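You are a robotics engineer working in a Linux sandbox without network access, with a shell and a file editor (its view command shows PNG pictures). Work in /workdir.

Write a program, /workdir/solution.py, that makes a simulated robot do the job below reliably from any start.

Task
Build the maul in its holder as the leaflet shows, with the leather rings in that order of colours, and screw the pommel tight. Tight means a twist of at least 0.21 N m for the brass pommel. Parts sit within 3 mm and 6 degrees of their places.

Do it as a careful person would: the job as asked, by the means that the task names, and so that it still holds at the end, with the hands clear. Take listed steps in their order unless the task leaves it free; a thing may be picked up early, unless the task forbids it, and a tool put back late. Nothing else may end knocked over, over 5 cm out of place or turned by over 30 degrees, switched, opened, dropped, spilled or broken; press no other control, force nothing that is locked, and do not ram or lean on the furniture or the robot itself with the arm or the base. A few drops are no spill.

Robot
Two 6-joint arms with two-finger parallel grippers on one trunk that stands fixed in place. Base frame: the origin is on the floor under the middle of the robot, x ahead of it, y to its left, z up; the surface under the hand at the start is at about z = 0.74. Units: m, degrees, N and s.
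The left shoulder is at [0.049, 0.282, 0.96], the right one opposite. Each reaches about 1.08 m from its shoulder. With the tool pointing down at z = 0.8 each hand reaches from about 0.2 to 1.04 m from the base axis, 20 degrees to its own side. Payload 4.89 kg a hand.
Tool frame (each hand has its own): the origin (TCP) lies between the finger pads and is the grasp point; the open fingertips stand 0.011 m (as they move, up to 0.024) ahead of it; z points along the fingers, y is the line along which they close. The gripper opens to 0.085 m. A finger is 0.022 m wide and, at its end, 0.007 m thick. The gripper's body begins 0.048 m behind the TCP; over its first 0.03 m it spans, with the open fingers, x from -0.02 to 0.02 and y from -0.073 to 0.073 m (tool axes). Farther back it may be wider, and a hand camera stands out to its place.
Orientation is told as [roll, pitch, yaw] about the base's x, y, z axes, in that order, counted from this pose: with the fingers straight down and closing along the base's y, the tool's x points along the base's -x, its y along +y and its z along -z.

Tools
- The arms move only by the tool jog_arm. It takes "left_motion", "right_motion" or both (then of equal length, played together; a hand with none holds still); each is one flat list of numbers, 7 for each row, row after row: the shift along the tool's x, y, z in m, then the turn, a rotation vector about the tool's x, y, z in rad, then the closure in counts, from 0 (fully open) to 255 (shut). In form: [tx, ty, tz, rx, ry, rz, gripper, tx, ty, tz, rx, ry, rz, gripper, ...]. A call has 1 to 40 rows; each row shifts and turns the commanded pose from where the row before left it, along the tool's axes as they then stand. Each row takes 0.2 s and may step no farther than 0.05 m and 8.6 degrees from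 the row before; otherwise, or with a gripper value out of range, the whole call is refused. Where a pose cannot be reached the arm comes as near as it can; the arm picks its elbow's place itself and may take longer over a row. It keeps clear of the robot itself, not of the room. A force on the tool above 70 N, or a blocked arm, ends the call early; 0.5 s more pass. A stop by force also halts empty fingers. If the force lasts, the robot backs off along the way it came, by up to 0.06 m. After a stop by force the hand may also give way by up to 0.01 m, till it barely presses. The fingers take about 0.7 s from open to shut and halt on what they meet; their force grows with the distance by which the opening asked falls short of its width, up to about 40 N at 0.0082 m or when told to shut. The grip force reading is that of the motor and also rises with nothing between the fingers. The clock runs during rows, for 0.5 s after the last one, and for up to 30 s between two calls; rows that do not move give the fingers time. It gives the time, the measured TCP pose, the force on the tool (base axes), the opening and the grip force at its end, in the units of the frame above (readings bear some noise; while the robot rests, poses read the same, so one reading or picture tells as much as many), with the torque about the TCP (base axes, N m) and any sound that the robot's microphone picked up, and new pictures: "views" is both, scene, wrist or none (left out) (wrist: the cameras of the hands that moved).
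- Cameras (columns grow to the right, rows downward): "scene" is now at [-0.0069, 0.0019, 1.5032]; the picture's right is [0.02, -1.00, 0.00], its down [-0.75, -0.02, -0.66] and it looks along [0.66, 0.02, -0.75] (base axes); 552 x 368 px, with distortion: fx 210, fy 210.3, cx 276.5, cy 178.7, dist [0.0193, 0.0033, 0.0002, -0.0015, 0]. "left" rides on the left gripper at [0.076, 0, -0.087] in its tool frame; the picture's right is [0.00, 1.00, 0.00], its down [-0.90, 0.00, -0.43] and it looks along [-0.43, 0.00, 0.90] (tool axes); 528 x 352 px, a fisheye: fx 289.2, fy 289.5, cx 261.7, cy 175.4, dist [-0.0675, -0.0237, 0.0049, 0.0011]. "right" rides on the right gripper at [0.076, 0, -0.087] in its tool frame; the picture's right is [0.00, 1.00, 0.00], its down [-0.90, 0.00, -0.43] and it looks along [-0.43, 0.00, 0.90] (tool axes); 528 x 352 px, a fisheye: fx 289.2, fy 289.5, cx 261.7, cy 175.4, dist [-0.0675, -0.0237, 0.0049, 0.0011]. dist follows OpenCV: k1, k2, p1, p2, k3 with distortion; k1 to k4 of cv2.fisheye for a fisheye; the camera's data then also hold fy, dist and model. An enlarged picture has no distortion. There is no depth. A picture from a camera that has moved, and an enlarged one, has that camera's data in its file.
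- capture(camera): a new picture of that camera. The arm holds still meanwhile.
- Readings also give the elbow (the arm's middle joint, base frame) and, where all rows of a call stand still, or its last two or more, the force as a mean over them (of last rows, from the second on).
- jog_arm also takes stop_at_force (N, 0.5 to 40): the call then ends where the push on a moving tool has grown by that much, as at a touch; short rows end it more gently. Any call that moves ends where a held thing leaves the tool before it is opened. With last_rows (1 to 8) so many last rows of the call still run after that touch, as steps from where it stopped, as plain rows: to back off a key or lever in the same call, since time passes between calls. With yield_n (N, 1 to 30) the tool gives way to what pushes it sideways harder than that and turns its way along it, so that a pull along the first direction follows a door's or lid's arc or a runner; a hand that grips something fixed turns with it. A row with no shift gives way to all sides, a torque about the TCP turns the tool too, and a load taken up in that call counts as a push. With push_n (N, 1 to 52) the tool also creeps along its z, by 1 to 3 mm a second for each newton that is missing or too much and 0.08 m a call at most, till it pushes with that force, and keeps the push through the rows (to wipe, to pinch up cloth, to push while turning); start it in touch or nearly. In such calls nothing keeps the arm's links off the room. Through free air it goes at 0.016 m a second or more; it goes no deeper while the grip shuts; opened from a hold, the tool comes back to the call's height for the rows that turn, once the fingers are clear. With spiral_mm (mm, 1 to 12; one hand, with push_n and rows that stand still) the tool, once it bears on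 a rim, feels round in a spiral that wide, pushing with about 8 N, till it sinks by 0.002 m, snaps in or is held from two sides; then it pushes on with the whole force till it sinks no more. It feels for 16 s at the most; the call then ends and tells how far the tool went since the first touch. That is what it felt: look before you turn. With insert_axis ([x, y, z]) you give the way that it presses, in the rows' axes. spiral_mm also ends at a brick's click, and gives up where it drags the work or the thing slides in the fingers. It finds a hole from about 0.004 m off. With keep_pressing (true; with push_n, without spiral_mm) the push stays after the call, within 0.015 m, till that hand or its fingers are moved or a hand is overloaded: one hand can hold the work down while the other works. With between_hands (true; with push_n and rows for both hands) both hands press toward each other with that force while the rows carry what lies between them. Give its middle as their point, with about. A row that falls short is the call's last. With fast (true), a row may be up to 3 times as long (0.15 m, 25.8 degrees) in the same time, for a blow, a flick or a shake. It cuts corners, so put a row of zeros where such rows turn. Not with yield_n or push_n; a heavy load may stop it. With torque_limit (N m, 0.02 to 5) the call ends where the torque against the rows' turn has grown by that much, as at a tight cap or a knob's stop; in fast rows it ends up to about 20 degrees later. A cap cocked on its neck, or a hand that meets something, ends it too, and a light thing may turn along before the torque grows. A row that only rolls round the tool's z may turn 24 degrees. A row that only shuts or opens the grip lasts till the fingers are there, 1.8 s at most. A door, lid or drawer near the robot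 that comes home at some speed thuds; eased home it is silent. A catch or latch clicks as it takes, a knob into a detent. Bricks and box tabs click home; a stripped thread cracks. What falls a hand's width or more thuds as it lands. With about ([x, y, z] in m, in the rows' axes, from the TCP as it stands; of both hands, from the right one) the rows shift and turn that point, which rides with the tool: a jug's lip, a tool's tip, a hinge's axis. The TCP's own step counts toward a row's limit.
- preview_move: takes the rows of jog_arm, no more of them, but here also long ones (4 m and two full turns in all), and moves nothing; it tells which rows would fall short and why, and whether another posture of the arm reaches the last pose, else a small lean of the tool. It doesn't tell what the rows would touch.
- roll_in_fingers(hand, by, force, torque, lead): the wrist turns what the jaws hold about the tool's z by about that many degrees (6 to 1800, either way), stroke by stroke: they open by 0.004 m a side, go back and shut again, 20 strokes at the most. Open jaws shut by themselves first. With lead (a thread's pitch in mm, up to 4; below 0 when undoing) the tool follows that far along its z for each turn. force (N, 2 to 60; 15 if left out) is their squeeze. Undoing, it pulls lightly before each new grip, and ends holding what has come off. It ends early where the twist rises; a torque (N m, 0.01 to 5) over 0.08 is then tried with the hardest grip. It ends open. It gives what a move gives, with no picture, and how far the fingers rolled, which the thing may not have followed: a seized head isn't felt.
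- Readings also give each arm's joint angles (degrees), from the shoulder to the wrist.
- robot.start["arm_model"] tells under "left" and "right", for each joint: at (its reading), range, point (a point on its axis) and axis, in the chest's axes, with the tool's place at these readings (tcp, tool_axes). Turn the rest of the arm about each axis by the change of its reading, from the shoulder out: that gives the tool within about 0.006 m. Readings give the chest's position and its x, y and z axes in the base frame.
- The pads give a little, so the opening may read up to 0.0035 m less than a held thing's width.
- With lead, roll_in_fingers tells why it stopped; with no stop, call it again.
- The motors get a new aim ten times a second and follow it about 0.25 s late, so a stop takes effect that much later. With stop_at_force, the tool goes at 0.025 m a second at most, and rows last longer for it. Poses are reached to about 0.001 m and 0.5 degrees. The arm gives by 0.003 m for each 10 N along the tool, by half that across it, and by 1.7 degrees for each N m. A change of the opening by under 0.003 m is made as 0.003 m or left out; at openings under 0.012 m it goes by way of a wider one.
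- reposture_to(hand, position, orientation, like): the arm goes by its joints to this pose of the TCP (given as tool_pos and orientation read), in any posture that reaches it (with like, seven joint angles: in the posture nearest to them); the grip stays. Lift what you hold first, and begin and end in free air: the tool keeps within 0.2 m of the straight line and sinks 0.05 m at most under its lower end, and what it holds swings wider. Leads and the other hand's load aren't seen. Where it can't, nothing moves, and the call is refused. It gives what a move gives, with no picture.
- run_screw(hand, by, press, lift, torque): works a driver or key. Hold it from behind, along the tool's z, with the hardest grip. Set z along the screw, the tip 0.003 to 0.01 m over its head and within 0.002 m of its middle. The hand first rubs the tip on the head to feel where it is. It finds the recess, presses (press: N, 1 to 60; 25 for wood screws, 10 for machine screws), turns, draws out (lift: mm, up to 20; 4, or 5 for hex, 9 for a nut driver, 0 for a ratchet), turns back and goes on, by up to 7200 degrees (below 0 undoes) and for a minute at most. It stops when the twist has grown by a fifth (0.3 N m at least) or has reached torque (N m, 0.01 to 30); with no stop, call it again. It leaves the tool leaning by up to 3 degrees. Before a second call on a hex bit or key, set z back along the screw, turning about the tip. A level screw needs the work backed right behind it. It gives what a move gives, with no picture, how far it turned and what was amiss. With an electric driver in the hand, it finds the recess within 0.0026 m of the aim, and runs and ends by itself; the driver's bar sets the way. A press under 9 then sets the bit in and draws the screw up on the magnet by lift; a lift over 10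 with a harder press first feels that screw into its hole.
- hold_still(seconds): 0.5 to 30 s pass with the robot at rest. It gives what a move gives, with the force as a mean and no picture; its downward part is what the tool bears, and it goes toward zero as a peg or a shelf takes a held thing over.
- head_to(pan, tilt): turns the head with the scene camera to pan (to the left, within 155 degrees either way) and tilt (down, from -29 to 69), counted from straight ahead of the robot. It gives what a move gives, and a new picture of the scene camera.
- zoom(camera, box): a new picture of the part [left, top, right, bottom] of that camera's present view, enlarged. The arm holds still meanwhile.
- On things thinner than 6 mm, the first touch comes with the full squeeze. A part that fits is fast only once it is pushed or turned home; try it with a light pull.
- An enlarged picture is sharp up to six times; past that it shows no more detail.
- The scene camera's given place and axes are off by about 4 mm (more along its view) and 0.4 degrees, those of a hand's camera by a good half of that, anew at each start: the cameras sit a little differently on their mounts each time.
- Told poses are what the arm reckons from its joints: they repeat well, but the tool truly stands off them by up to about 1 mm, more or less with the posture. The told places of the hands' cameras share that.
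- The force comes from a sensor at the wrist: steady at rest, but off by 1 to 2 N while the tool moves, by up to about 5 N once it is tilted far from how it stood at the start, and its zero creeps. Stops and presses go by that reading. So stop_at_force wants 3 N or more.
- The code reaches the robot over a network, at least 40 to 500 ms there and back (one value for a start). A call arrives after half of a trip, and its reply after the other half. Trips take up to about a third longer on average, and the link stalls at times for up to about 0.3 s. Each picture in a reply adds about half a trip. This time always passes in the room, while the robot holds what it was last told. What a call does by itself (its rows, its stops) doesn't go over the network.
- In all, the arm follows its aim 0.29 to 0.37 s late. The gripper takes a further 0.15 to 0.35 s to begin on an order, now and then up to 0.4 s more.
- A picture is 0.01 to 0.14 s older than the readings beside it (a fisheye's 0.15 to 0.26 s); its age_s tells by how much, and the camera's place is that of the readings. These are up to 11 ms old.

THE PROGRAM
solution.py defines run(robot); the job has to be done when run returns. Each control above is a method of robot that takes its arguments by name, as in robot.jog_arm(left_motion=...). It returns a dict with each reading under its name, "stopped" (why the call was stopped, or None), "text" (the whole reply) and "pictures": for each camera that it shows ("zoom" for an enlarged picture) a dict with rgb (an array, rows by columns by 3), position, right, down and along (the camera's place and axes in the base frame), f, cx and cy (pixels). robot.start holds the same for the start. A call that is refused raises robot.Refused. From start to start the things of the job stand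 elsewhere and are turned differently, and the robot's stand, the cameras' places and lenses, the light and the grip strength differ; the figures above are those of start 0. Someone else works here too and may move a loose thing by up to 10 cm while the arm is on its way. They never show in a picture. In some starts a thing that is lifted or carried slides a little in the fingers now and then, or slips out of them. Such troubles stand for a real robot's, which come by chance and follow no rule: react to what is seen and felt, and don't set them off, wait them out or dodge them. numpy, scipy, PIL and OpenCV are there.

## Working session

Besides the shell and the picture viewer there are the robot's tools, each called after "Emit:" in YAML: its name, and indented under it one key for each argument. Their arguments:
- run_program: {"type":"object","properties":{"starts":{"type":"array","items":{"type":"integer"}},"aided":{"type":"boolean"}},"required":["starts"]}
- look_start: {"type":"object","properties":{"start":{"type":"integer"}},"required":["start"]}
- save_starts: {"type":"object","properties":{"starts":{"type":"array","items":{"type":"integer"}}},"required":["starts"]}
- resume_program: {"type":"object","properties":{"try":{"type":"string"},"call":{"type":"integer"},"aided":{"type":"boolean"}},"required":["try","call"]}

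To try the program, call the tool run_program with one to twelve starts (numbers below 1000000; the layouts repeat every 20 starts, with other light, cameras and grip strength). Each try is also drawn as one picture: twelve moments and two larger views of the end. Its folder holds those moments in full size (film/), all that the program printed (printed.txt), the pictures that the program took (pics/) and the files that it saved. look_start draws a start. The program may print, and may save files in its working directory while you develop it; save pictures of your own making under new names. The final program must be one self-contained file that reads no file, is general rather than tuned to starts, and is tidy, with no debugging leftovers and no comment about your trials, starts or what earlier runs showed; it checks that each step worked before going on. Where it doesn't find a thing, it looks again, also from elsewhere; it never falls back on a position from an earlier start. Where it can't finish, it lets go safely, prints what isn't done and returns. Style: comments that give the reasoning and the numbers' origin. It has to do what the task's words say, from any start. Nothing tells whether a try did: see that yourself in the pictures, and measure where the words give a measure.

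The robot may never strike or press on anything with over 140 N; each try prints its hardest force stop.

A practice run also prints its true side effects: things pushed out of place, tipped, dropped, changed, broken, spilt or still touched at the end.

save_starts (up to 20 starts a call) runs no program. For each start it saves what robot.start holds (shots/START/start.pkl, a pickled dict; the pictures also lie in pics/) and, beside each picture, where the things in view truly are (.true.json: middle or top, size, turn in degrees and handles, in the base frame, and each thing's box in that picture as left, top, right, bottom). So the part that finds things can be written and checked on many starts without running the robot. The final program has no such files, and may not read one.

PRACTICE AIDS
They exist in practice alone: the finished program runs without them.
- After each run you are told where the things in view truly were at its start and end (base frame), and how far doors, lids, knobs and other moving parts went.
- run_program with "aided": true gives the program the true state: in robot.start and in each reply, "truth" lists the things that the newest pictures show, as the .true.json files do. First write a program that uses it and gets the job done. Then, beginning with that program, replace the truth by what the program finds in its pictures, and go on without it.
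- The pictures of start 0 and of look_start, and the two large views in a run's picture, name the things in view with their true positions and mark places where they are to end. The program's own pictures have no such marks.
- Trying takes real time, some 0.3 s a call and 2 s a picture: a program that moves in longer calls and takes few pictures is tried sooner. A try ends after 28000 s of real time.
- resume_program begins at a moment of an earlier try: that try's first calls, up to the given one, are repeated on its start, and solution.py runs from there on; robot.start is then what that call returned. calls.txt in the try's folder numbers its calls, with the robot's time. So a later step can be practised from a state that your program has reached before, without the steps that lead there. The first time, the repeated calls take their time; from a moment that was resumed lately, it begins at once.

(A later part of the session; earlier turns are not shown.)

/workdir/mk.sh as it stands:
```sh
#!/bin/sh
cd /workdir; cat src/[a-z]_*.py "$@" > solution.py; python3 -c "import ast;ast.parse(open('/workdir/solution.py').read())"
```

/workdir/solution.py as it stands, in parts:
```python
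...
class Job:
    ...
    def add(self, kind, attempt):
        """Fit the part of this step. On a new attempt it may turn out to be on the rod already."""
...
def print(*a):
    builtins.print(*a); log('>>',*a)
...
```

View /workdir/pics/v.png

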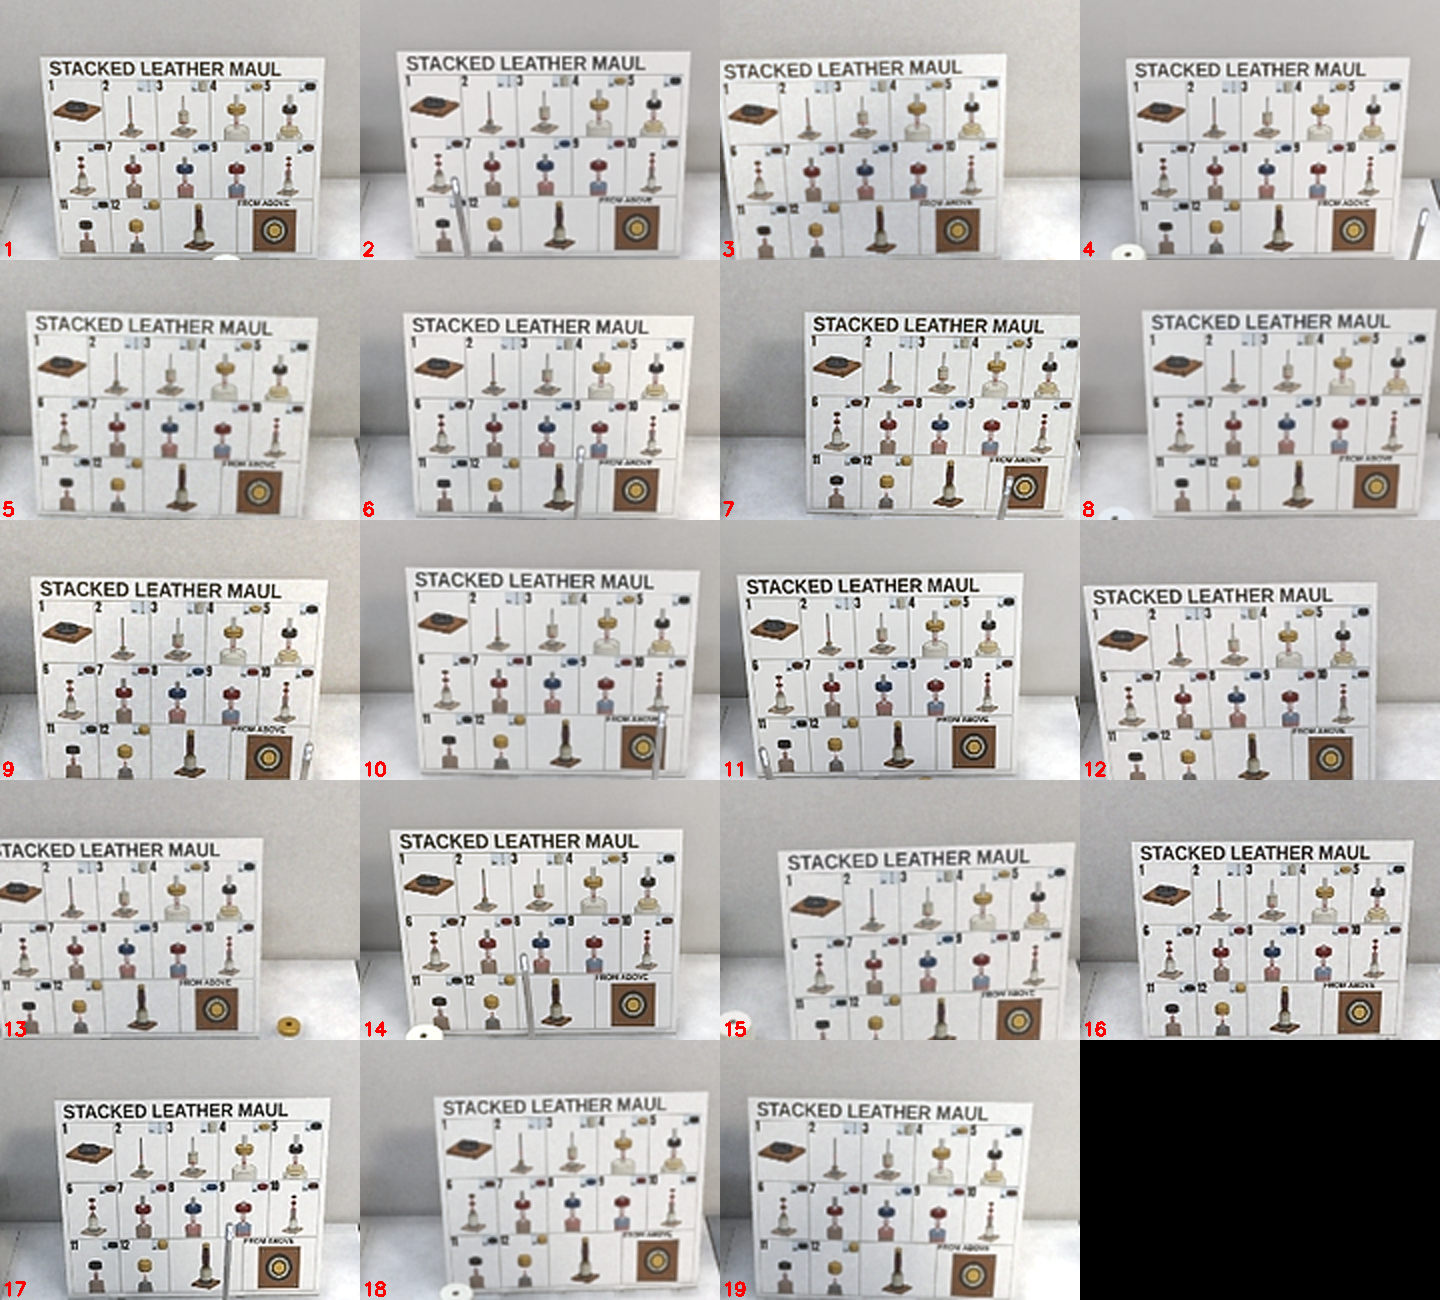

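```bash
cd /workdir && cp -r src dev/src_v4 && ./mk.sh && awk 'length>120{print FILENAME": "FNR}' solution.py; python3 - <<'EOF'
import ast,re
s=open('/workdir/solution.py').read(); t=ast.parse(s)
names=set()
for n in ast.walk(t):
    if isinstance(n,(ast.FunctionDef,ast.ClassDef)): names.add(n.name)
    if isinstance(n,ast.Name) and isinstance(n.ctx,ast.Store): names.add(n.id)
    if isinstance(n,ast.Attribute) and isinstance(n.ctx,ast.Store): names.add(n.attr)
    if isinstance(n,ast.alias): names.add(n.asname or n.name)
print('unused',[n for n in names if len(re.findall(r'\b'+re.escape(n)+r'\b',s))<2])
for f in ast.walk(t):
    if isinstance(f,ast.FunctionDef):
        st={n.id for n in ast.walk(f) if isinstance(n,ast.Name) and isinstance(n.ctx,ast.Store)}|{a.arg for a in f.args.args}
        ld={n.id for n in ast.walk(f) if isinstance(n,ast.Name) and isinstance(n.ctx,ast.Load)}
        if st-ld-{'_','self'}: print(f.name,st-ld-{'_'})
EOF
grep -niE "trial|start [0-9]|debug|run [0-9]|open\(|truth" solution.py | cut -c1-140; wc -l solution.py
```

```text
unused []
364:        trial = np.zeros(len(reach))
365:        trial[len(shifts):len(shifts) + 1] = share
366:        p, a = posed(trial)
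375:            best, trial[:2] = score.max(), grid[score.argmax()]
376:            x = trial
1483 solution.py
```

Emit:
run_program:
  starts: [20,21,22,23,24,25,26,27,28,29]

```text
start 20: the program ran to its end; ended at 689 s after 283 calls; force stops 0; side effects: none; picture: runs/035_start20/film.png
truly, at the start (base frame, m): core rod middle [0.671, 0.14, 0.84], turned -3.0 degrees; maul head middle [0.557, 0.193, 0.771], turned -13.0 degrees; brass ferrule middle [0.684, -0.113, 0.746], turned 171.0 degrees; leather ring middle [0.607, -0.087, 0.745], turned -33.0 degrees; leather ring middle [0.525, -0.035, 0.745], turned -28.0 degrees; leather ring middle [0.587, -0.175, 0.745], turned -97.0 degrees; leather ring middle [0.641, 0.242, 0.745], turned 89.0 degrees; leather ring middle [0.75, -0.012, 0.745], turned -103.0 degrees; leather ring middle [0.465, 0.081, 0.745], turned -145.0 degrees; leather ring middle [0.739, -0.236, 0.745], turned -126.0 degrees; leather ring middle [0.659, -0.257, 0.745], turned 123.0 degrees; leather ring middle [0.488, 0.218, 0.745], turned 24.0 degrees; brass pommel middle [0.648, -0.189, 0.752], turned 16.0 degrees; pony jaw middle [0.558, -0.389, 0.831], turned -90.0 degrees; pony jaw middle [0.48, -0.389, 0.831], turned -90.0 degrees; spacer block middle [0.402, -0.395, 0.793], turned -90.0 degrees
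truly, at the end (base frame, m): core rod middle [0.65, 0.03, 0.852], turned -32.0 degrees; maul head middle [0.65, 0.03, 0.796], turned 7.0 degrees; brass ferrule middle [0.65, 0.03, 0.833], turned 164.0 degrees; leather ring middle [0.65, 0.03, 0.932], turned -51.0 degrees; leather ring middle [0.65, 0.03, 0.855], turned -35.0 degrees; leather ring middle [0.65, 0.03, 0.866], turned -103.0 degrees; leather ring middle [0.65, 0.03, 0.877], turned 82.0 degrees; leather ring middle [0.65, 0.03, 0.888], turned -82.0 degrees; leather ring middle [0.65, 0.03, 0.899], turned -157.0 degrees; leather ring middle [0.65, 0.03, 0.921], turned 173.0 degrees; leather ring middle [0.65, 0.03, 0.91], turned 107.0 degrees; leather ring middle [0.65, 0.03, 0.844], turned 28.0 degrees; brass pommel middle [0.65, 0.03, 0.95], turned -16.0 degrees; pony jaw middle [0.558, -0.389, 0.831], turned -90.0 degrees; pony jaw middle [0.48, -0.389, 0.831], turned -90.0 degrees; spacer block middle [0.402, -0.395, 0.793], turned -90.0 degrees
Step 2, head: the left arm fell short: stopped in row 6 (left hand): the held thing left the tool; the commanded pose is now the measured one.
Step 4, black ring: the left arm fell short: stopped in row 10 (left hand): the held thing left the tool; the commanded pose is now the measured one.
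The pommel took a twist of 0.35 N m.
The maul is built and its pommel is tight.

start 21: the program ran to its end; ended at 620 s after 249 calls; force stops 0; side effects: none; picture: runs/035_start21/film.png
truly, at the start (base frame, m): core rod middle [0.414, 0.009, 0.84], turned 80.0 degrees; maul head middle [0.743, 0.034, 0.771], turned -123.0 degrees; brass ferrule middle [0.532, 0.152, 0.746], turned 37.0 degrees; leather ring middle [0.686, -0.124, 0.745], turned -115.0 degrees; leather ring middle [0.56, -0.093, 0.745], turned 101.0 degrees; leather ring middle [0.574, 0.275, 0.745], turned -178.0 degrees; leather ring middle [0.715, 0.359, 0.745], turned -32.0 degrees; leather ring middle [0.564, 0.01, 0.745], turned 112.0 degrees; leather ring middle [0.433, 0.197, 0.745], turned 143.0 degrees; leather ring middle [0.491, -0.096, 0.745], turned -158.0 degrees; leather ring middle [0.66, 0.288, 0.745], turned 100.0 degrees; leather ring middle [0.766, 0.29, 0.745], turned -102.0 degrees; brass pommel middle [0.625, -0.016, 0.752], turned 1.0 degrees; pony jaw middle [0.558, -0.289, 0.831], turned -90.0 degrees; silver concho middle [0.705, 0.432, 0.762], turned 90.0 degrees; leather rosette middle [0.705, 0.494, 0.759], turned -90.0 degrees
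truly, at the end (base frame, m): core rod middle [0.65, 0.13, 0.852], turned 88.0 degrees; maul head middle [0.65, 0.13, 0.796], turned -158.0 degrees; brass ferrule middle [0.65, 0.13, 0.833], turned 31.0 degrees; leather ring middle [0.65, 0.13, 0.932], turned -140.0 degrees; leather ring middle [0.65, 0.13, 0.91], turned 80.0 degrees; leather ring middle [0.65, 0.13, 0.866], turned 168.0 degrees; leather ring middle [0.65, 0.13, 0.899], turned -50.0 degrees; leather ring middle [0.65, 0.13, 0.888], turned 96.0 degrees; leather ring middle [0.65, 0.13, 0.877], turned 129.0 degrees; leather ring middle [0.65, 0.13, 0.921], turned 180.0 degrees; leather ring middle [0.65, 0.13, 0.855], turned 89.0 degrees; leather ring middle [0.65, 0.13, 0.844], turned -126.0 degrees; brass pommel middle [0.65, 0.13, 0.95], turned -57.0 degrees; pony jaw middle [0.48, -0.289, 0.831], turned -90.0 degrees; pony jaw middle [0.558, -0.289, 0.831], turned -90.0 degrees; spacer block middle [0.402, -0.295, 0.793], turned -90.0 degrees
The pommel took a twist of 0.35 N m.
The maul is built and its pommel is tight.

start 22: the program ran to its end; ended at 645 s after 238 calls; force stops 0; side effects: none; picture: runs/035_start22/film.png
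truly, at the start (base frame, m): core rod middle [0.719, 0.164, 0.84], turned 60.0 degrees; maul head middle [0.459, 0.054, 0.771], turned -146.0 degrees; brass ferrule middle [0.364, -0.186, 0.746], turned 61.0 degrees; leather ring middle [0.604, 0.19, 0.745], turned 5.0 degrees; leather ring middle [0.429, 0.179, 0.745], turned -170.0 degrees; leather ring middle [0.637, -0.043, 0.745], turned 136.0 degrees; leather ring middle [0.72, 0.043, 0.745], turned -124.0 degrees; leather ring middle [0.449, -0.133, 0.745], turned 155.0 degrees; leather ring middle [0.561, 0.295, 0.745], turned -96.0 degrees; leather ring middle [0.564, -0.078, 0.745], turned 22.0 degrees; leather ring middle [0.55, -0.138, 0.745], turned -119.0 degrees; leather ring middle [0.557, -0.016, 0.745], turned 77.0 degrees; brass pommel middle [0.552, 0.198, 0.752], turned -86.0 degrees; silver concho middle [0.655, 0.382, 0.762], turned 90.0 degrees; leather rosette middle [0.655, 0.444, 0.759], turned -90.0 degrees; dome stud middle [0.655, 0.5, 0.762], turned 90.0 degrees
truly, at the end (base frame, m): core rod middle [0.6, 0.08, 0.852], turned 28.0 degrees; maul head middle [0.6, 0.08, 0.796], turned -150.0 degrees; brass ferrule middle [0.6, 0.08, 0.833], turned 145.0 degrees; leather ring middle [0.6, 0.08, 0.932], turned 1.0 degrees; leather ring middle [0.6, 0.08, 0.855], turned -175.0 degrees; leather ring middle [0.6, 0.08, 0.921], turned 89.0 degrees; leather ring middle [0.6, 0.08, 0.899], turned -137.0 degrees; leather ring middle [0.6, 0.08, 0.888], turned 140.0 degrees; leather ring middle [0.6, 0.08, 0.877], turned -106.0 degrees; leather ring middle [0.6, 0.08, 0.866], turned 23.0 degrees; leather ring middle [0.6, 0.08, 0.91], turned -135.0 degrees; leather ring middle [0.6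, 0.08, 0.844], turned -34.0 degrees; brass pommel middle [0.6, 0.08, 0.95], turned -134.0 degrees; pony jaw middle [0.508, -0.339, 0.831], turned -90.0 degrees; pony jaw middle [0.43, -0.339, 0.831], turned -90.0 degrees; spacer block middle [0.352, -0.345, 0.793], turned -90.0 degrees
Step 3, ferrule: the right arm fell short: stopped in row 3 (right hand): the held thing left the tool; the commanded pose is now the measured one.
The pommel took a twist of 0.44 N m.
The maul is built and its pommel is tight.

start 23: the program ran to its end; ended at 564 s after 248 calls; force stops 0; side effects: none; picture: runs/035_start23/film.png
truly, at the start (base frame, m): core rod middle [0.354, -0.226, 0.84], turned -106.0 degrees; maul head middle [0.656, -0.096, 0.771], turned 32.0 degrees; brass ferrule middle [0.751, -0.222, 0.746], turned -53.0 degrees; leather ring middle [0.679, -0.264, 0.745], turned -54.0 degrees; leather ring middle [0.721, 0.029, 0.745], turned 180.0 degrees; leather ring middle [0.656, 0.173, 0.745], turned -169.0 degrees; leather ring middle [0.468, 0.029, 0.745], turned -6.0 degrees; leather ring middle [0.566, -0.18, 0.745], turned 165.0 degrees; leather ring middle [0.42, 0.165, 0.745], turned -7.0 degrees; leather ring middle [0.477, -0.074, 0.745], turned 49.0 degrees; leather ring middle [0.482, 0.167, 0.745], turned -139.0 degrees; leather ring middle [0.691, 0.108, 0.745], turned 45.0 degrees; brass pommel middle [0.737, -0.083, 0.752], turned 153.0 degrees; pony jaw middle [0.508, -0.389, 0.831], turned -90.0 degrees; pony jaw middle [0.43, -0.389, 0.831], turned -90.0 degrees; silver concho middle [0.655, 0.332, 0.762], turned 90.0 degrees
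truly, at the end (base frame, m): core rod middle [0.6, 0.03, 0.852], turned -92.0 degrees; maul head middle [0.6, 0.03, 0.796], turned 87.0 degrees; brass ferrule middle [0.6, 0.03, 0.833], turned 59.0 degrees; leather ring middle [0.6, 0.03, 0.932], turned -118.0 degrees; leather ring middle [0.6, 0.03, 0.921], turned 150.0 degrees; leather ring middle [0.6, 0.03, 0.855], turned 177.0 degrees; leather ring middle [0.6, 0.03, 0.899], turned -30.0 degrees; leather ring middle [0.6, 0.03, 0.888], turned -112.0 degrees; leather ring middle [0.6, 0.03, 0.877], turned -26.0 degrees; leather ring middle [0.6, 0.031, 0.91], turned 23.0 degrees; leather ring middle [0.6, 0.031, 0.866], turned -155.0 degrees; leather ring middle [0.6, 0.03, 0.844], turned 79.0 degrees; brass pommel middle [0.6, 0.03, 0.95], turned 82.0 degrees; pony jaw middle [0.508, -0.389, 0.831], turned -90.0 degrees; pony jaw middle [0.43, -0.389, 0.831], turned -90.0 degrees; spacer block middle [0.352, -0.395, 0.793], turned -90.0 degrees
The pommel took a twist of 0.35 N m.
The maul is built and its pommel is tight.

start 24: the program ran to its end; ended at 550 s after 245 calls; force stops 0; side effects: none; picture: runs/035_start24/film.png
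truly, at the start (base frame, m): core rod middle [0.701, -0.248, 0.84], turned -75.0 degrees; maul head middle [0.77, 0.163, 0.771], turned -153.0 degrees; brass ferrule middle [0.455, -0.072, 0.746], turned 101.0 degrees; leather ring middle [0.437, 0.004, 0.745], turned 54.0 degrees; leather ring middle [0.671, 0.162, 0.745], turned 155.0 degrees; leather ring middle [0.657, 0.091, 0.745], turned 124.0 degrees; leather ring middle [0.587, 0.09, 0.745], turned 96.0 degrees; leather ring middle [0.611, -0.223, 0.745], turned -113.0 degrees; leather ring middle [0.569, -0.017, 0.745], turned -8.0 degrees; leather ring middle [0.418, 0.075, 0.745], turned 15.0 degrees; leather ring middle [0.576, -0.121, 0.745], turned 47.0 degrees; leather ring middle [0.526, 0.128, 0.745], turned 12.0 degrees; brass pommel middle [0.689, -0.163, 0.752], turned -76.0 degrees; pony jaw middle [0.558, -0.439, 0.831], turned -90.0 degrees; pony jaw middle [0.48, -0.439, 0.831], turned -90.0 degrees; spacer block middle [0.402, -0.445, 0.793], turned -90.0 degrees
truly, at the end (base frame, m): core rod middle [0.65, -0.02, 0.852], turned -92.0 degrees; maul head middle [0.65, -0.02, 0.796], turned -172.0 degrees; brass ferrule middle [0.65, -0.021, 0.833], turned 110.0 degrees; leather ring middle [0.65, -0.02, 0.932], turned 30.0 degrees; leather ring middle [0.65, -0.02, 0.855], turned 143.0 degrees; leather ring middle [0.65, -0.02, 0.921], turned 131.0 degrees; leather ring middle [0.65, -0.02, 0.877], turned 81.0 degrees; leather ring middle [0.65, -0.02, 0.888], turned -41.0 degrees; leather ring middle [0.65, -0.02, 0.899], turned 18.0 degrees; leather ring middle [0.65, -0.02, 0.866], turned 2.0 degrees; leather ring middle [0.65, -0.02, 0.91], turned 27.0 degrees; leather ring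 middle [0.65, -0.02, 0.844], turned 3.0 degrees; brass pommel middle [0.65, -0.02, 0.95], turned -132.0 degrees; pony jaw middle [0.48, -0.439, 0.831], turned -90.0 degrees; pony jaw middle [0.558, -0.439, 0.831], turned -90.0 degrees; spacer block middle [0.402, -0.445, 0.793], turned -90.0 degrees
The pommel took a twist of 0.33 N m.
The maul is built and its pommel is tight.

start 25: the program ran to its end; ended at 645 s after 272 calls; force stops 0; side effects: none; picture: runs/035_start25/film.png
truly, at the start (base frame, m): core rod middle [0.457, -0.082, 0.84], turned -151.0 degrees; maul head middle [0.365, 0.201, 0.771], turned 30.0 degrees; brass ferrule middle [0.721, -0.164, 0.746], turned -128.0 degrees; leather ring middle [0.722, 0.037, 0.745], turned -18.0 degrees; leather ring middle [0.694, 0.103, 0.745], turned 121.0 degrees; leather ring middle [0.439, 0.012, 0.745], turned 11.0 degrees; leather ring middle [0.582, 0.273, 0.745], turned 13.0 degrees; leather ring middle [0.721, -0.247, 0.745], turned -119.0 degrees; leather ring middle [0.616, 0.146, 0.745], turned 160.0 degrees; leather ring middle [0.491, -0.161, 0.745], turned -69.0 degrees; leather ring middle [0.626, -0.216, 0.745], turned 61.0 degrees; leather ring middle [0.554, -0.113, 0.745], turned -15.0 degrees; brass pommel middle [0.494, 0.004, 0.752], turned 11.0 degrees; pony jaw middle [0.508, -0.389, 0.831], turned -90.0 degrees; pony jaw middle [0.43, -0.389, 0.831], turned -90.0 degrees; silver concho middle [0.655, 0.332, 0.762], turned 90.0 degrees
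truly, at the end (base frame, m): core rod middle [0.6, 0.03, 0.852], turned -152.0 degrees; maul head middle [0.6, 0.03, 0.796], turned 70.0 degrees; brass ferrule middle [0.6, 0.03, 0.833], turned -43.0 degrees; leather ring middle [0.6, 0.03, 0.932], turned -34.0 degrees; leather ring middle [0.6, 0.03, 0.91], turned 179.0 degrees; leather ring middle [0.6, 0.03, 0.855], turned -4.0 degrees; leather ring middle [0.6, 0.03, 0.877], turned -6.0 degrees; leather ring middle [0.6, 0.03, 0.888], turned 175.0 degrees; leather ring middle [0.6, 0.03, 0.899], turned 153.0 degrees; leather ring middle [0.6, 0.03, 0.866], turned 5.0 degrees; leather ring middle [0.6, 0.03, 0.921], turned 31.0 degrees; leather ring middle [0.6, 0.03, 0.844], turned -29.0 degrees; brass pommel middle [0.6, 0.03, 0.95], turned -31.0 degrees; pony jaw middle [0.508, -0.389, 0.831], turned -90.0 degrees; pony jaw middle [0.43, -0.389, 0.831], turned -90.0 degrees; spacer block middle [0.352, -0.395, 0.793], turned -90.0 degrees
Step 10, brown ring: the left arm fell short: stopped in row 3 (left hand): the held thing left the tool; the commanded pose is now the measured one.
The pommel took a twist of 0.39 N m.
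The maul is built and its pommel is tight.

start 26: the program ran to its end; ended at 570 s after 253 calls; force stops 0; side effects: none; picture: runs/035_start26/film.png
truly, at the start (base frame, m): core rod middle [0.71, -0.041, 0.84], turned 43.0 degrees; maul head middle [0.448, 0.078, 0.771], turned -137.0 degrees; brass ferrule middle [0.496, -0.021, 0.746], turned -123.0 degrees; leather ring middle [0.467, -0.098, 0.745], turned -142.0 degrees; leather ring middle [0.57, 0.192, 0.745], turned 46.0 degrees; leather ring middle [0.442, -0.199, 0.745], turned -84.0 degrees; leather ring middle [0.632, 0.251, 0.745], turned 78.0 degrees; leather ring middle [0.735, -0.248, 0.745], turned -27.0 degrees; leather ring middle [0.695, 0.11, 0.745], turned 172.0 degrees; leather ring middle [0.605, -0.115, 0.745], turned 132.0 degrees; leather ring middle [0.507, -0.236, 0.745], turned -112.0 degrees; leather ring middle [0.47, 0.234, 0.745], turned 37.0 degrees; brass pommel middle [0.696, -0.12, 0.752], turned -46.0 degrees; pony jaw middle [0.508, -0.389, 0.831], turned -90.0 degrees; pony jaw middle [0.43, -0.389, 0.831], turned -90.0 degrees; silver concho middle [0.655, 0.332, 0.762], turned 90.0 degrees
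truly, at the end (base frame, m): core rod middle [0.6, 0.03, 0.852], turned 28.0 degrees; maul head middle [0.6, 0.03, 0.796], turned -141.0 degrees; brass ferrule middle [0.6, 0.03, 0.833], turned -97.0 degrees; leather ring middle [0.6, 0.03, 0.932], turned -155.0 degrees; leather ring middle [0.6, 0.03, 0.855], turned 40.0 degrees; leather ring middle [0.6, 0.03, 0.866], turned -44.0 degrees; leather ring middle [0.6, 0.03, 0.877], turned 13.0 degrees; leather ring middle [0.6, 0.03, 0.888], turned -78.0 degrees; leather ring middle [0.6, 0.03, 0.899], turned 134.0 degrees; leather ring middle [0.6, 0.03, 0.921], turned 120.0 degrees; leather ring middle [0.6, 0.03, 0.91], turned -106.0 degrees; leather ring middle [0.6, 0.03, 0.844], turned 17.0 degrees; brass pommel middle [0.6, 0.03, 0.95], turned -73.0 degrees; pony jaw middle [0.508, -0.389, 0.831], turned -90.0 degrees; pony jaw middle [0.43, -0.389, 0.831], turned -90.0 degrees; spacer block middle [0.352, -0.395, 0.793], turned -90.0 degrees
The pommel took a twist of 0.30 N m.
The maul is built and its pommel is tight.

start 27: the program ran to its end; ended at 529 s after 221 calls; force stops 0; side effects: none; picture: runs/035_start27/film.png
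truly, at the start (base frame, m): core rod middle [0.685, -0.199, 0.84], turned 62.0 degrees; maul head middle [0.678, 0.096, 0.771], turned -78.0 degrees; brass ferrule middle [0.753, -0.098, 0.746], turned 3.0 degrees; leather ring middle [0.489, -0.312, 0.745], turned 61.0 degrees; leather ring middle [0.765, 0.056, 0.745], turned 89.0 degrees; leather ring middle [0.424, -0.135, 0.745], turned -69.0 degrees; leather ring middle [0.571, 0.03, 0.745], turned 178.0 degrees; leather ring middle [0.563, -0.366, 0.745], turned -159.0 degrees; leather ring middle [0.579, -0.174, 0.745], turned -97.0 degrees; leather ring middle [0.531, -0.105, 0.745], turned 69.0 degrees; leather ring middle [0.742, -0.265, 0.745], turned 144.0 degrees; leather ring middle [0.59, 0.103, 0.745], turned -149.0 degrees; brass pommel middle [0.502, -0.181, 0.752], turned 113.0 degrees; pony jaw middle [0.558, -0.489, 0.831], turned -90.0 degrees; pony jaw middle [0.48, -0.489, 0.831], turned -90.0 degrees; jaw rack middle [0.48, -0.495, 0.752], turned -90.0 degrees
truly, at the end (base frame, m): core rod middle [0.65, -0.07, 0.852], turned 88.0 degrees; maul head middle [0.65, -0.069, 0.796], turned -81.0 degrees; brass ferrule middle [0.65, -0.069, 0.833], turned 45.0 degrees; leather ring middle [0.65, -0.07, 0.844], turned 101.0 degrees; leather ring middle [0.65, -0.07, 0.866], turned 86.0 degrees; leather ring middle [0.65, -0.07, 0.855], turned -73.0 degrees; leather ring middle [0.65, -0.07, 0.877], turned 175.0 degrees; leather ring middle [0.65, -0.07, 0.888], turned -132.0 degrees; leather ring middle [0.65, -0.07, 0.899], turned -101.0 degrees; leather ring middle [0.65, -0.07, 0.91], turned 65.0 degrees; leather ring middle [0.65, -0.07, 0.921], turned -129.0 degrees; leather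 ring middle [0.65, -0.069, 0.932], turned -157.0 degrees; brass pommel middle [0.65, -0.07, 0.95], turned 90.0 degrees; pony jaw middle [0.558, -0.489, 0.831], turned -90.0 degrees; pony jaw middle [0.48, -0.489, 0.831], turned -90.0 degrees; spacer block middle [0.402, -0.495, 0.793], turned -90.0 degrees
The pommel took a twist of 0.43 N m.
The maul is built and its pommel is tight.

start 28: the program ran to its end; ended at 659 s after 233 calls; force stops 0; side effects: none; picture: runs/035_start28/film.png
truly, at the start (base frame, m): core rod middle [0.635, -0.305, 0.84], turned 157.0 degrees; maul head middle [0.714, 0.178, 0.771], turned 76.0 degrees; brass ferrule middle [0.443, -0.157, 0.746], turned 178.0 degrees; leather ring middle [0.714, -0.163, 0.745], turned -97.0 degrees; leather ring middle [0.6, 0.136, 0.745], turned 168.0 degrees; leather ring middle [0.559, -0.307, 0.745], turned -178.0 degrees; leather ring middle [0.598, 0.217, 0.745], turned -125.0 degrees; leather ring middle [0.61, -0.14, 0.745], turned -80.0 degrees; leather ring middle [0.457, -0.035, 0.745], turned -76.0 degrees; leather ring middle [0.714, -0.026, 0.745], turned -173.0 degrees; leather ring middle [0.703, -0.308, 0.745], turned 17.0 degrees; leather ring middle [0.465, 0.187, 0.745], turned 50.0 degrees; brass pommel middle [0.38, -0.098, 0.752], turned 145.0 degrees; pony jaw middle [0.508, -0.439, 0.831], turned -90.0 degrees; silver concho middle [0.655, 0.282, 0.762], turned 90.0 degrees; pony jaw middle [0.43, -0.439, 0.831], turned -90.0 degrees
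truly, at the end (base frame, m): core rod middle [0.6, -0.02, 0.852], turned 148.0 degrees; maul head middle [0.6, -0.02, 0.796], turned 31.0 degrees; brass ferrule middle [0.6, -0.02, 0.833], turned 178.0 degrees; leather ring middle [0.6, -0.02, 0.932], turned -54.0 degrees; leather ring middle [0.6, -0.02, 0.855], turned 162.0 degrees; leather ring middle [0.6, -0.02, 0.91], turned -134.0 degrees; leather ring middle [0.6, -0.02, 0.877], turned -150.0 degrees; leather ring middle [0.6, -0.02, 0.888], turned 164.0 degrees; leather ring middle [0.6, -0.02, 0.899], turned -88.0 degrees; leather ring middle [0.6, -0.02, 0.921], turned -174.0 degrees; leather ring middle [0.6, -0.02, 0.866], turned 129.0 degrees; leather ring middle [0.6, -0.02, 0.844], turned 75.0 degrees; brass pommel middle [0.6, -0.02, 0.95], turned 99.0 degrees; pony jaw middle [0.508, -0.439, 0.831], turned -90.0 degrees; pony jaw middle [0.43, -0.439, 0.831], turned -90.0 degrees; spacer block middle [0.352, -0.445, 0.793], turned -90.0 degrees
Step 10, brown ring: the left arm fell short: stopped in row 10 (left hand): the held thing left the tool; the commanded pose is now the measured one.
The pommel took a twist of 0.40 N m.
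The maul is built and its pommel is tight.

start 29: the program ran to its end; ended at 762 s after 307 calls; force stops 0; side effects: none; picture: runs/035_start29/film.png
truly, at the start (base frame, m): core rod middle [0.633, -0.146, 0.84], turned 51.0 degrees; maul head middle [0.553, 0.173, 0.771], turned 177.0 degrees; brass ferrule middle [0.557, -0.083, 0.746], turned 44.0 degrees; leather ring middle [0.469, -0.029, 0.745], turned -130.0 degrees; leather ring middle [0.498, 0.241, 0.745], turned -10.0 degrees; leather ring middle [0.507, -0.162, 0.745], turned -148.0 degrees; leather ring middle [0.337, 0.151, 0.745], turned 177.0 degrees; leather ring middle [0.427, 0.035, 0.745], turned -139.0 degrees; leather ring middle [0.665, 0.195, 0.745], turned 11.0 degrees; leather ring middle [0.679, 0.124, 0.745], turned 40.0 degrees; leather ring middle [0.45, 0.146, 0.745], turned -170.0 degrees; leather ring middle [0.377, 0.239, 0.745], turned 120.0 degrees; brass pommel middle [0.34, -0.096, 0.752], turned -72.0 degrees; pony jaw middle [0.508, -0.389, 0.831], turned -90.0 degrees; silver concho middle [0.655, 0.332, 0.762], turned 90.0 degrees; pony jaw middle [0.43, -0.389, 0.831], turned -90.0 degrees
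truly, at the end (base frame, m): core rod middle [0.6, 0.03, 0.852], turned 28.0 degrees; maul head middle [0.6, 0.03, 0.796], turned 172.0 degrees; brass ferrule middle [0.6, 0.03, 0.833], turned -38.0 degrees; leather ring middle [0.6, 0.03, 0.932], turned -165.0 degrees; leather ring middle [0.6, 0.03, 0.855], turned -10.0 degrees; leather ring middle [0.6, 0.03, 0.921], turned 178.0 degrees; leather ring middle [0.6, 0.03, 0.899], turned 106.0 degrees; leather ring middle [0.6, 0.03, 0.888], turned -162.0 degrees; leather ring middle [0.6, 0.03, 0.877], turned -9.0 degrees; leather ring middle [0.6, 0.03, 0.91], turned -49.0 degrees; leather ring middle [0.6, 0.03, 0.866], turned 172.0 degrees; leather ring middle [0.6, 0.03, 0.844], turned 153.0 degrees; brass pommel middle [0.6, 0.03, 0.95], turned -130.0 degrees; pony jaw middle [0.508, -0.389, 0.831], turned -90.0 degrees; pony jaw middle [0.43, -0.389, 0.831], turned -90.0 degrees; spacer block middle [0.352, -0.395, 0.793], turned -90.0 degrees
Step 11, brown ring: the brown ring is no longer where it was seen.
The pommel took a twist of 0.35 N m.
The maul is built and its pommel is tight.
```

```bash
cd /workdir && cat src/[a-z]_*.py | cmp - solution.py && echo "solution.py = clean build"; ls runs/035_start26 runs/035_start26/film | head -30 | tr '\n' ' '; echo; tail -8 runs/035_start26/calls.txt | cut -c1-250; grep -h "twist of" runs/0[123]*/printed.txt | awk '{print $7}' | sort | tr '\n' ' '
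```

```text
solution.py = clean build
runs/035_start26: calls.txt film film.png pics printed.txt solution.py  runs/035_start26/film: 00_0s.png 01_24s.png 02_50s.png 03_76s.png 04_108s.png 05_148s.png 06_188s.png 07_237s.png 08_294s.png 09_368s.png 10_461s.png 11_570s.png 
246 557.1 s jog_arm
247 558.2 s jog_arm
248 559.2 s jog_arm
249 560.3 s jog_arm
250 562.4 s jog_arm
251 562.5 s zoom
252 566.5 s jog_arm
253 569.6 s jog_arm
0.29 0.30 0.30 0.30 0.30 0.31 0.32 0.32 0.32 0.33 0.33 0.34 0.34 0.35 0.35 0.35 0.35 0.38 0.39 0.39 0.40 0.40 0.40 0.40 0.43 0.44 0.45 0.47 0.50 
```

View /workdir/runs/035_start26/film.png

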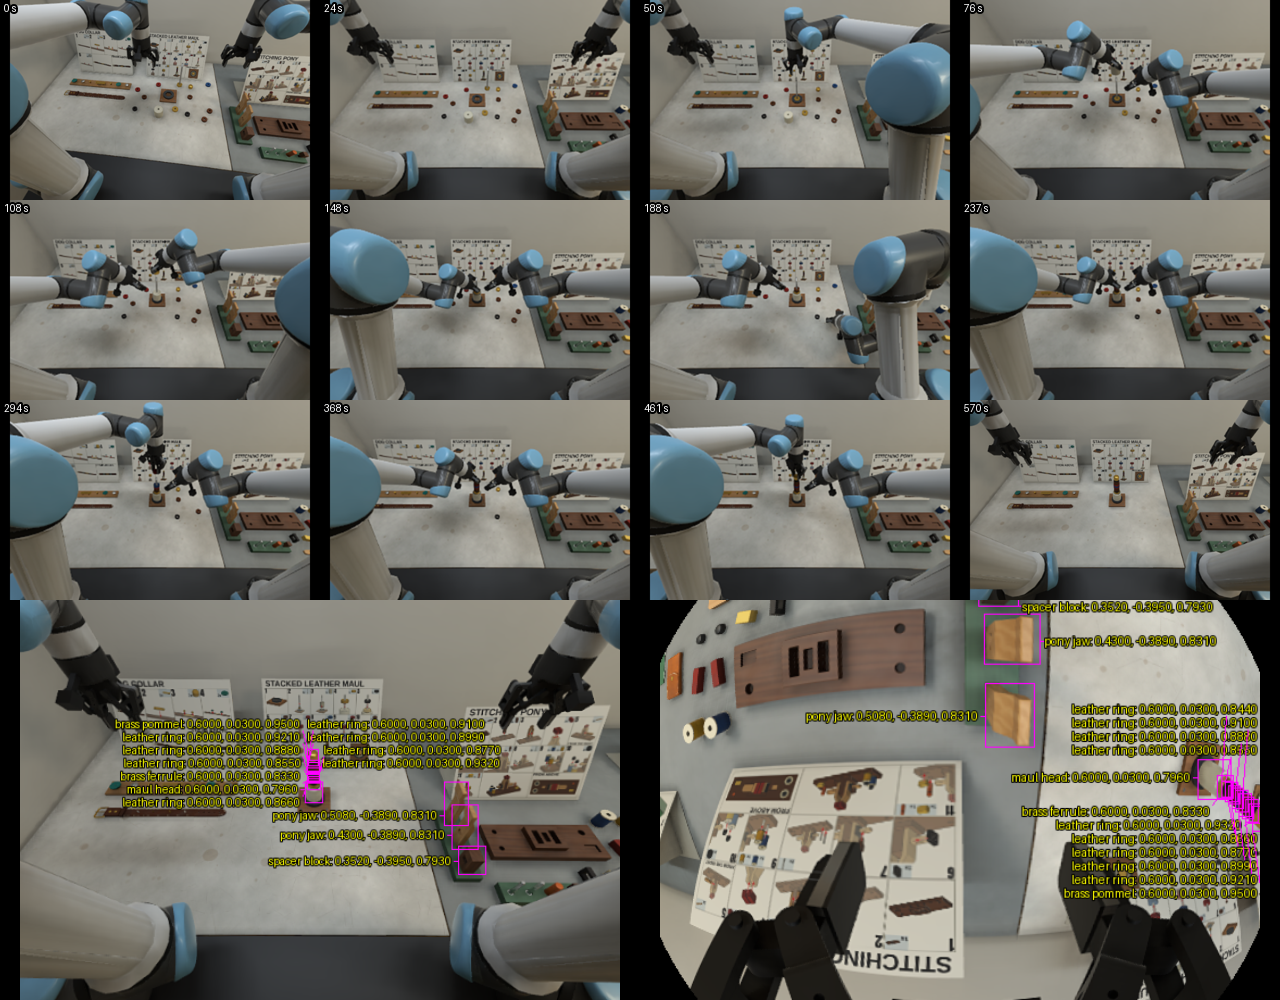

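```bash
cd /workdir && cp solution.py dev/final_035.py && cat > solution.py <<'EOF'
import numpy as np
def run(robot):
    s=robot.start
    h=max(('left','right'),key=lambda h:s[h+'_finger_force'])
    def go(deg,c):
        r=robot.jog_arm(**{h+'_motion':[0,0,0,0,0,float(np.radians(deg)),c]+[0,0,0,0,0,0,c]*2})
        return r
    print(h,s[h+'_finger_force'],s[h+'_ft_torque'])
    go(0,130); r=go(0,130); z0=r[h+'_ft_torque'][2]
    go(0,255); r=go(0,255); z1=r[h+'_ft_torque'][2]; z=(z0+z1)/2
    print('idle',z0,z1,'force',r[h+'_finger_force'])
    print('undo',' '.join(f"{go(-2,255)[h+'_ft_torque'][2]-z:.2f}" for _ in range(60)))
EOF
```

```text
(no output)
```

Emit:
resume_program:
  try: "035_start26"
  call: 249
  aided: true

```text
start 26: the program ran to its end; ended at 643 s after 64 calls; force stops 0; side effects: maul pommel is still touched; picture: runs/036_start26/film.png
truly, at the start (base frame, m): core rod middle [0.71, -0.041, 0.84], turned 43.0 degrees; maul head middle [0.448, 0.078, 0.771], turned -137.0 degrees; brass ferrule middle [0.496, -0.021, 0.746], turned -123.0 degrees; leather ring middle [0.467, -0.098, 0.745], turned -142.0 degrees; leather ring middle [0.57, 0.192, 0.745], turned 46.0 degrees; leather ring middle [0.442, -0.199, 0.745], turned -84.0 degrees; leather ring middle [0.632, 0.251, 0.745], turned 78.0 degrees; leather ring middle [0.735, -0.248, 0.745], turned -27.0 degrees; leather ring middle [0.695, 0.11, 0.745], turned 172.0 degrees; leather ring middle [0.605, -0.115, 0.745], turned 132.0 degrees; leather ring middle [0.507, -0.236, 0.745], turned -112.0 degrees; leather ring middle [0.47, 0.234, 0.745], turned 37.0 degrees; brass pommel middle [0.696, -0.12, 0.752], turned -46.0 degrees; pony jaw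 middle [0.508, -0.389, 0.831], turned -90.0 degrees; pony jaw middle [0.43, -0.389, 0.831], turned -90.0 degrees; silver concho middle [0.655, 0.332, 0.762], turned 90.0 degrees
truly, at the end (base frame, m): core rod middle [0.6, 0.03, 0.852], turned 32.0 degrees; maul head middle [0.6, 0.03, 0.796], turned -134.0 degrees; brass ferrule middle [0.6, 0.03, 0.833], turned -88.0 degrees; leather ring middle [0.6, 0.03, 0.932], turned -132.0 degrees; leather ring middle [0.6, 0.03, 0.855], turned 49.0 degrees; leather ring middle [0.6, 0.03, 0.866], turned -36.0 degrees; leather ring middle [0.6, 0.03, 0.877], turned 22.0 degrees; leather ring middle [0.6, 0.03, 0.888], turned -67.0 degrees; leather ring middle [0.6, 0.03, 0.899], turned 149.0 degrees; leather ring middle [0.6, 0.03, 0.921], turned 140.0 degrees; leather ring middle [0.6, 0.03, 0.91], turned -89.0 degrees; leather ring middle [0.6, 0.03, 0.844], turned 25.0 degrees; brass pommel middle [0.6, 0.03, 0.95], turned 16.0 degrees; maul leaflet middle [0.874, 0.003, 0.873], turned -91.0 degrees; silver concho middle [0.655, 0.332, 0.762], turned 90.0 degrees; pony jaw middle [0.508, -0.389, 0.831], turned -90.0 degrees
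left 22.9 [-0.11, -0.05, 0.09]
idle -0.01 -0.03 force 22.9
undo -0.02 -0.02 -0.20 -0.22 -0.19 -0.18 -0.14 -0.16 -0.15 -0.15 -0.13 -0.12 -0.09 -0.12 -0.09 -0.08 -0.05 -0.05 0.02 0.01 -0.08 -0.15 -0.19 -0.17 -0.10 -0.10 -0.19 -0.08 -0.10 -0.07 -0.07 -0.05 -0.04 -0.04 -0.02 -0.04 -0.03 -0.03 -0.02 -0.03 -0.01 -0.02 -0.02 0.00 -0.02 -0.01 -0.02 -0.02 -0.01 -0.02 0.00 0.01 -0.02 -0.01 -0.01 0.00 -0.02 -0.01 -0.01 -0.01
```

```bash
cd /workdir && cat > dev/tw_head.py <<'EOF'
import numpy as np
class T:
    def __init__(s,robot):
        s.robot=robot; st=robot.start
        s.h=max(('left','right'),key=lambda h:st[h+'_finger_force']); s.o='left' if s.h=='right' else 'right'; s.z=0; s.a0=None
    def go(s,deg,c=255,still=1,dz=0,**k):
        n=int(abs(deg)/23)+1
        s.r=s.robot.jog_arm(**{s.h+'_motion':[0,0,dz/n,0,0,float(np.radians(deg/n)),c]*n+[0,0,0,0,0,0,c]*still},**k)
        return s.r[s.h+'_ft_torque'][2]-s.z
    def zero(s):
        s.z=0; s.go(0,130,3); a=s.go(0,130); s.go(0,255,3); b=s.go(0,255); s.z=(a+b)/2
    def ang(s):
        t={x['name']:x['yaw'] for x in s.robot.capture(camera='scene')['truth']}
        t.update({x['name']:x['yaw'] for x in s.robot.capture(camera=s.o)['truth']}) if 'brass pommel' not in t or 'core rod' not in t else 0
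        a=t.get('core rod',np.nan)-t.get('brass pommel',np.nan)
        if s.a0 is None: s.a0=a
        return (a-s.a0+180)%360-180
EOF
cat dev/tw_head.py - > solution.py <<'EOF'
def run(robot):
    t=T(robot); print(t.ang(),t.a0); t.zero()
    r=robot.jog_arm(**{t.o+'_motion':[0,0,0,0,0,0,255]*8}); print('other force',r[t.o+'_finger_force'])
    robot.jog_arm(**{t.o+'_motion':[0,0,0,0,0,0,30]*6})
    print('undo',' '.join(f"{t.go(-4):.2f}/{t.ang():.0f}" for _ in range(22)))
    t.go(0,130,3); t.go(-60,130); t.zero()
    print('do',' '.join(f"{t.go(4):.2f}/{t.ang():.0f}" for _ in range(45)))
EOF
```

```text
(no output)
```

Emit:
resume_program:
  try: "035_start26"
  call: 249
  aided: true

```text
start 26: the program ran to its end; ended at 673 s after 215 calls; force stops 0; side effects: maul pommel is still touched; picture: runs/037_start26/film.png
truly, at the start (base frame, m): core rod middle [0.71, -0.041, 0.84], turned 43.0 degrees; maul head middle [0.448, 0.078, 0.771], turned -137.0 degrees; brass ferrule middle [0.496, -0.021, 0.746], turned -123.0 degrees; leather ring middle [0.467, -0.098, 0.745], turned -142.0 degrees; leather ring middle [0.57, 0.192, 0.745], turned 46.0 degrees; leather ring middle [0.442, -0.199, 0.745], turned -84.0 degrees; leather ring middle [0.632, 0.251, 0.745], turned 78.0 degrees; leather ring middle [0.735, -0.248, 0.745], turned -27.0 degrees; leather ring middle [0.695, 0.11, 0.745], turned 172.0 degrees; leather ring middle [0.605, -0.115, 0.745], turned 132.0 degrees; leather ring middle [0.507, -0.236, 0.745], turned -112.0 degrees; leather ring middle [0.47, 0.234, 0.745], turned 37.0 degrees; brass pommel middle [0.696, -0.12, 0.752], turned -46.0 degrees; pony jaw middle [0.508, -0.389, 0.831], turned -90.0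 degrees; pony jaw middle [0.43, -0.389, 0.831], turned -90.0 degrees; silver concho middle [0.655, 0.332, 0.762], turned 90.0 degrees
truly, at the end (base frame, m): maul head middle [0.6, 0.03, 0.796], turned -142.0 degrees; brass ferrule middle [0.6, 0.03, 0.833], turned -98.0 degrees; leather ring middle [0.6, 0.03, 0.932], turned -157.0 degrees; leather ring middle [0.6, 0.03, 0.855], turned 40.0 degrees; leather ring middle [0.6, 0.03, 0.866], turned -45.0 degrees; leather ring middle [0.6, 0.03, 0.877], turned 13.0 degrees; leather ring middle [0.6, 0.03, 0.888], turned -79.0 degrees; leather ring middle [0.6, 0.03, 0.899], turned 133.0 degrees; leather ring middle [0.6, 0.03, 0.921], turned 119.0 degrees; leather ring middle [0.6, 0.03, 0.91], turned -108.0 degrees; leather ring middle [0.6, 0.03, 0.844], turned 16.0 degrees; brass pommel middle [0.6, 0.03, 0.95], turned -75.0 degrees; maul leaflet middle [0.874, 0.003, 0.873], turned -91.0 degrees; silver concho middle [0.655, 0.332, 0.762], turned 90.0 degrees; pony jaw middle [0.508, -0.389, 0.831], turned -90.0 degrees; pony jaw middle [0.43, -0.389, 0.831], turned -90.0 degrees
nan nan
other force 14.0
undo -0.04/nan -0.28/nan -0.19/nan -0.23/nan -0.14/nan -0.11/nan -0.07/nan -0.04/nan 0.03/nan -0.32/nan -0.22/nan -0.14/nan -0.13/nan -0.10/nan -0.07/nan -0.05/nan 0.02/nan -0.13/nan -0.21/nan -0.19/nan -0.14/nan -0.12/nan
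do 0.08/nan 0.17/nan 0.22/nan 0.21/nan 0.28/nan 0.32/nan 0.23/nan 0.18/nan 0.20/nan 0.15/nan 0.11/nan 0.03/nan 0.08/nan 0.26/nan 0.22/nan 0.20/nan 0.17/nan 0.16/nan 0.11/nan 0.03/nan 0.18/nan 0.26/nan 0.25/nan 0.21/nan 0.16/nan 0.15/nan 0.11/nan 0.02/nan 0.09/nan 0.26/nan 0.22/nan 0.21/nan 0.16/nan 0.16/nan 0.11/nan 0.01/nan 0.14/nan 0.30/nan 0.25/nan 0.18/nan 0.17/nan 0.12/nan 0.09/nan 0.02/nan 0.23/nan
```

```bash
cd /workdir && python3 - <<'EOF'
s=open('dev/tw_head.py').read()
i=s.index('    def ang')
s=s[:i]+'''    def ang(s):
        t={x['name']:x['yaw'] for x in s.robot.capture(camera=s.o)['truth']}
        a=-t.get('brass pommel',np.nan)
        if s.a0 is None: s.a0=a
        return (a-s.a0+180)%360-180
'''
open('dev/tw_head.py','w').write(s)
EOF
cat dev/tw_head.py - > solution.py <<'EOF'
def run(robot):
    t=T(robot); print(t.ang(),t.a0); t.zero()
    print('undo',' '.join(f"{t.go(-2):.2f}/{t.ang():.0f}" for _ in range(50)))
    t.go(0,130,3); t.go(-60,130); t.zero()
    print('do',' '.join(f"{t.go(3):.2f}/{t.ang():.0f}" for _ in range(56)))
EOF
```

```text
(no output)
```

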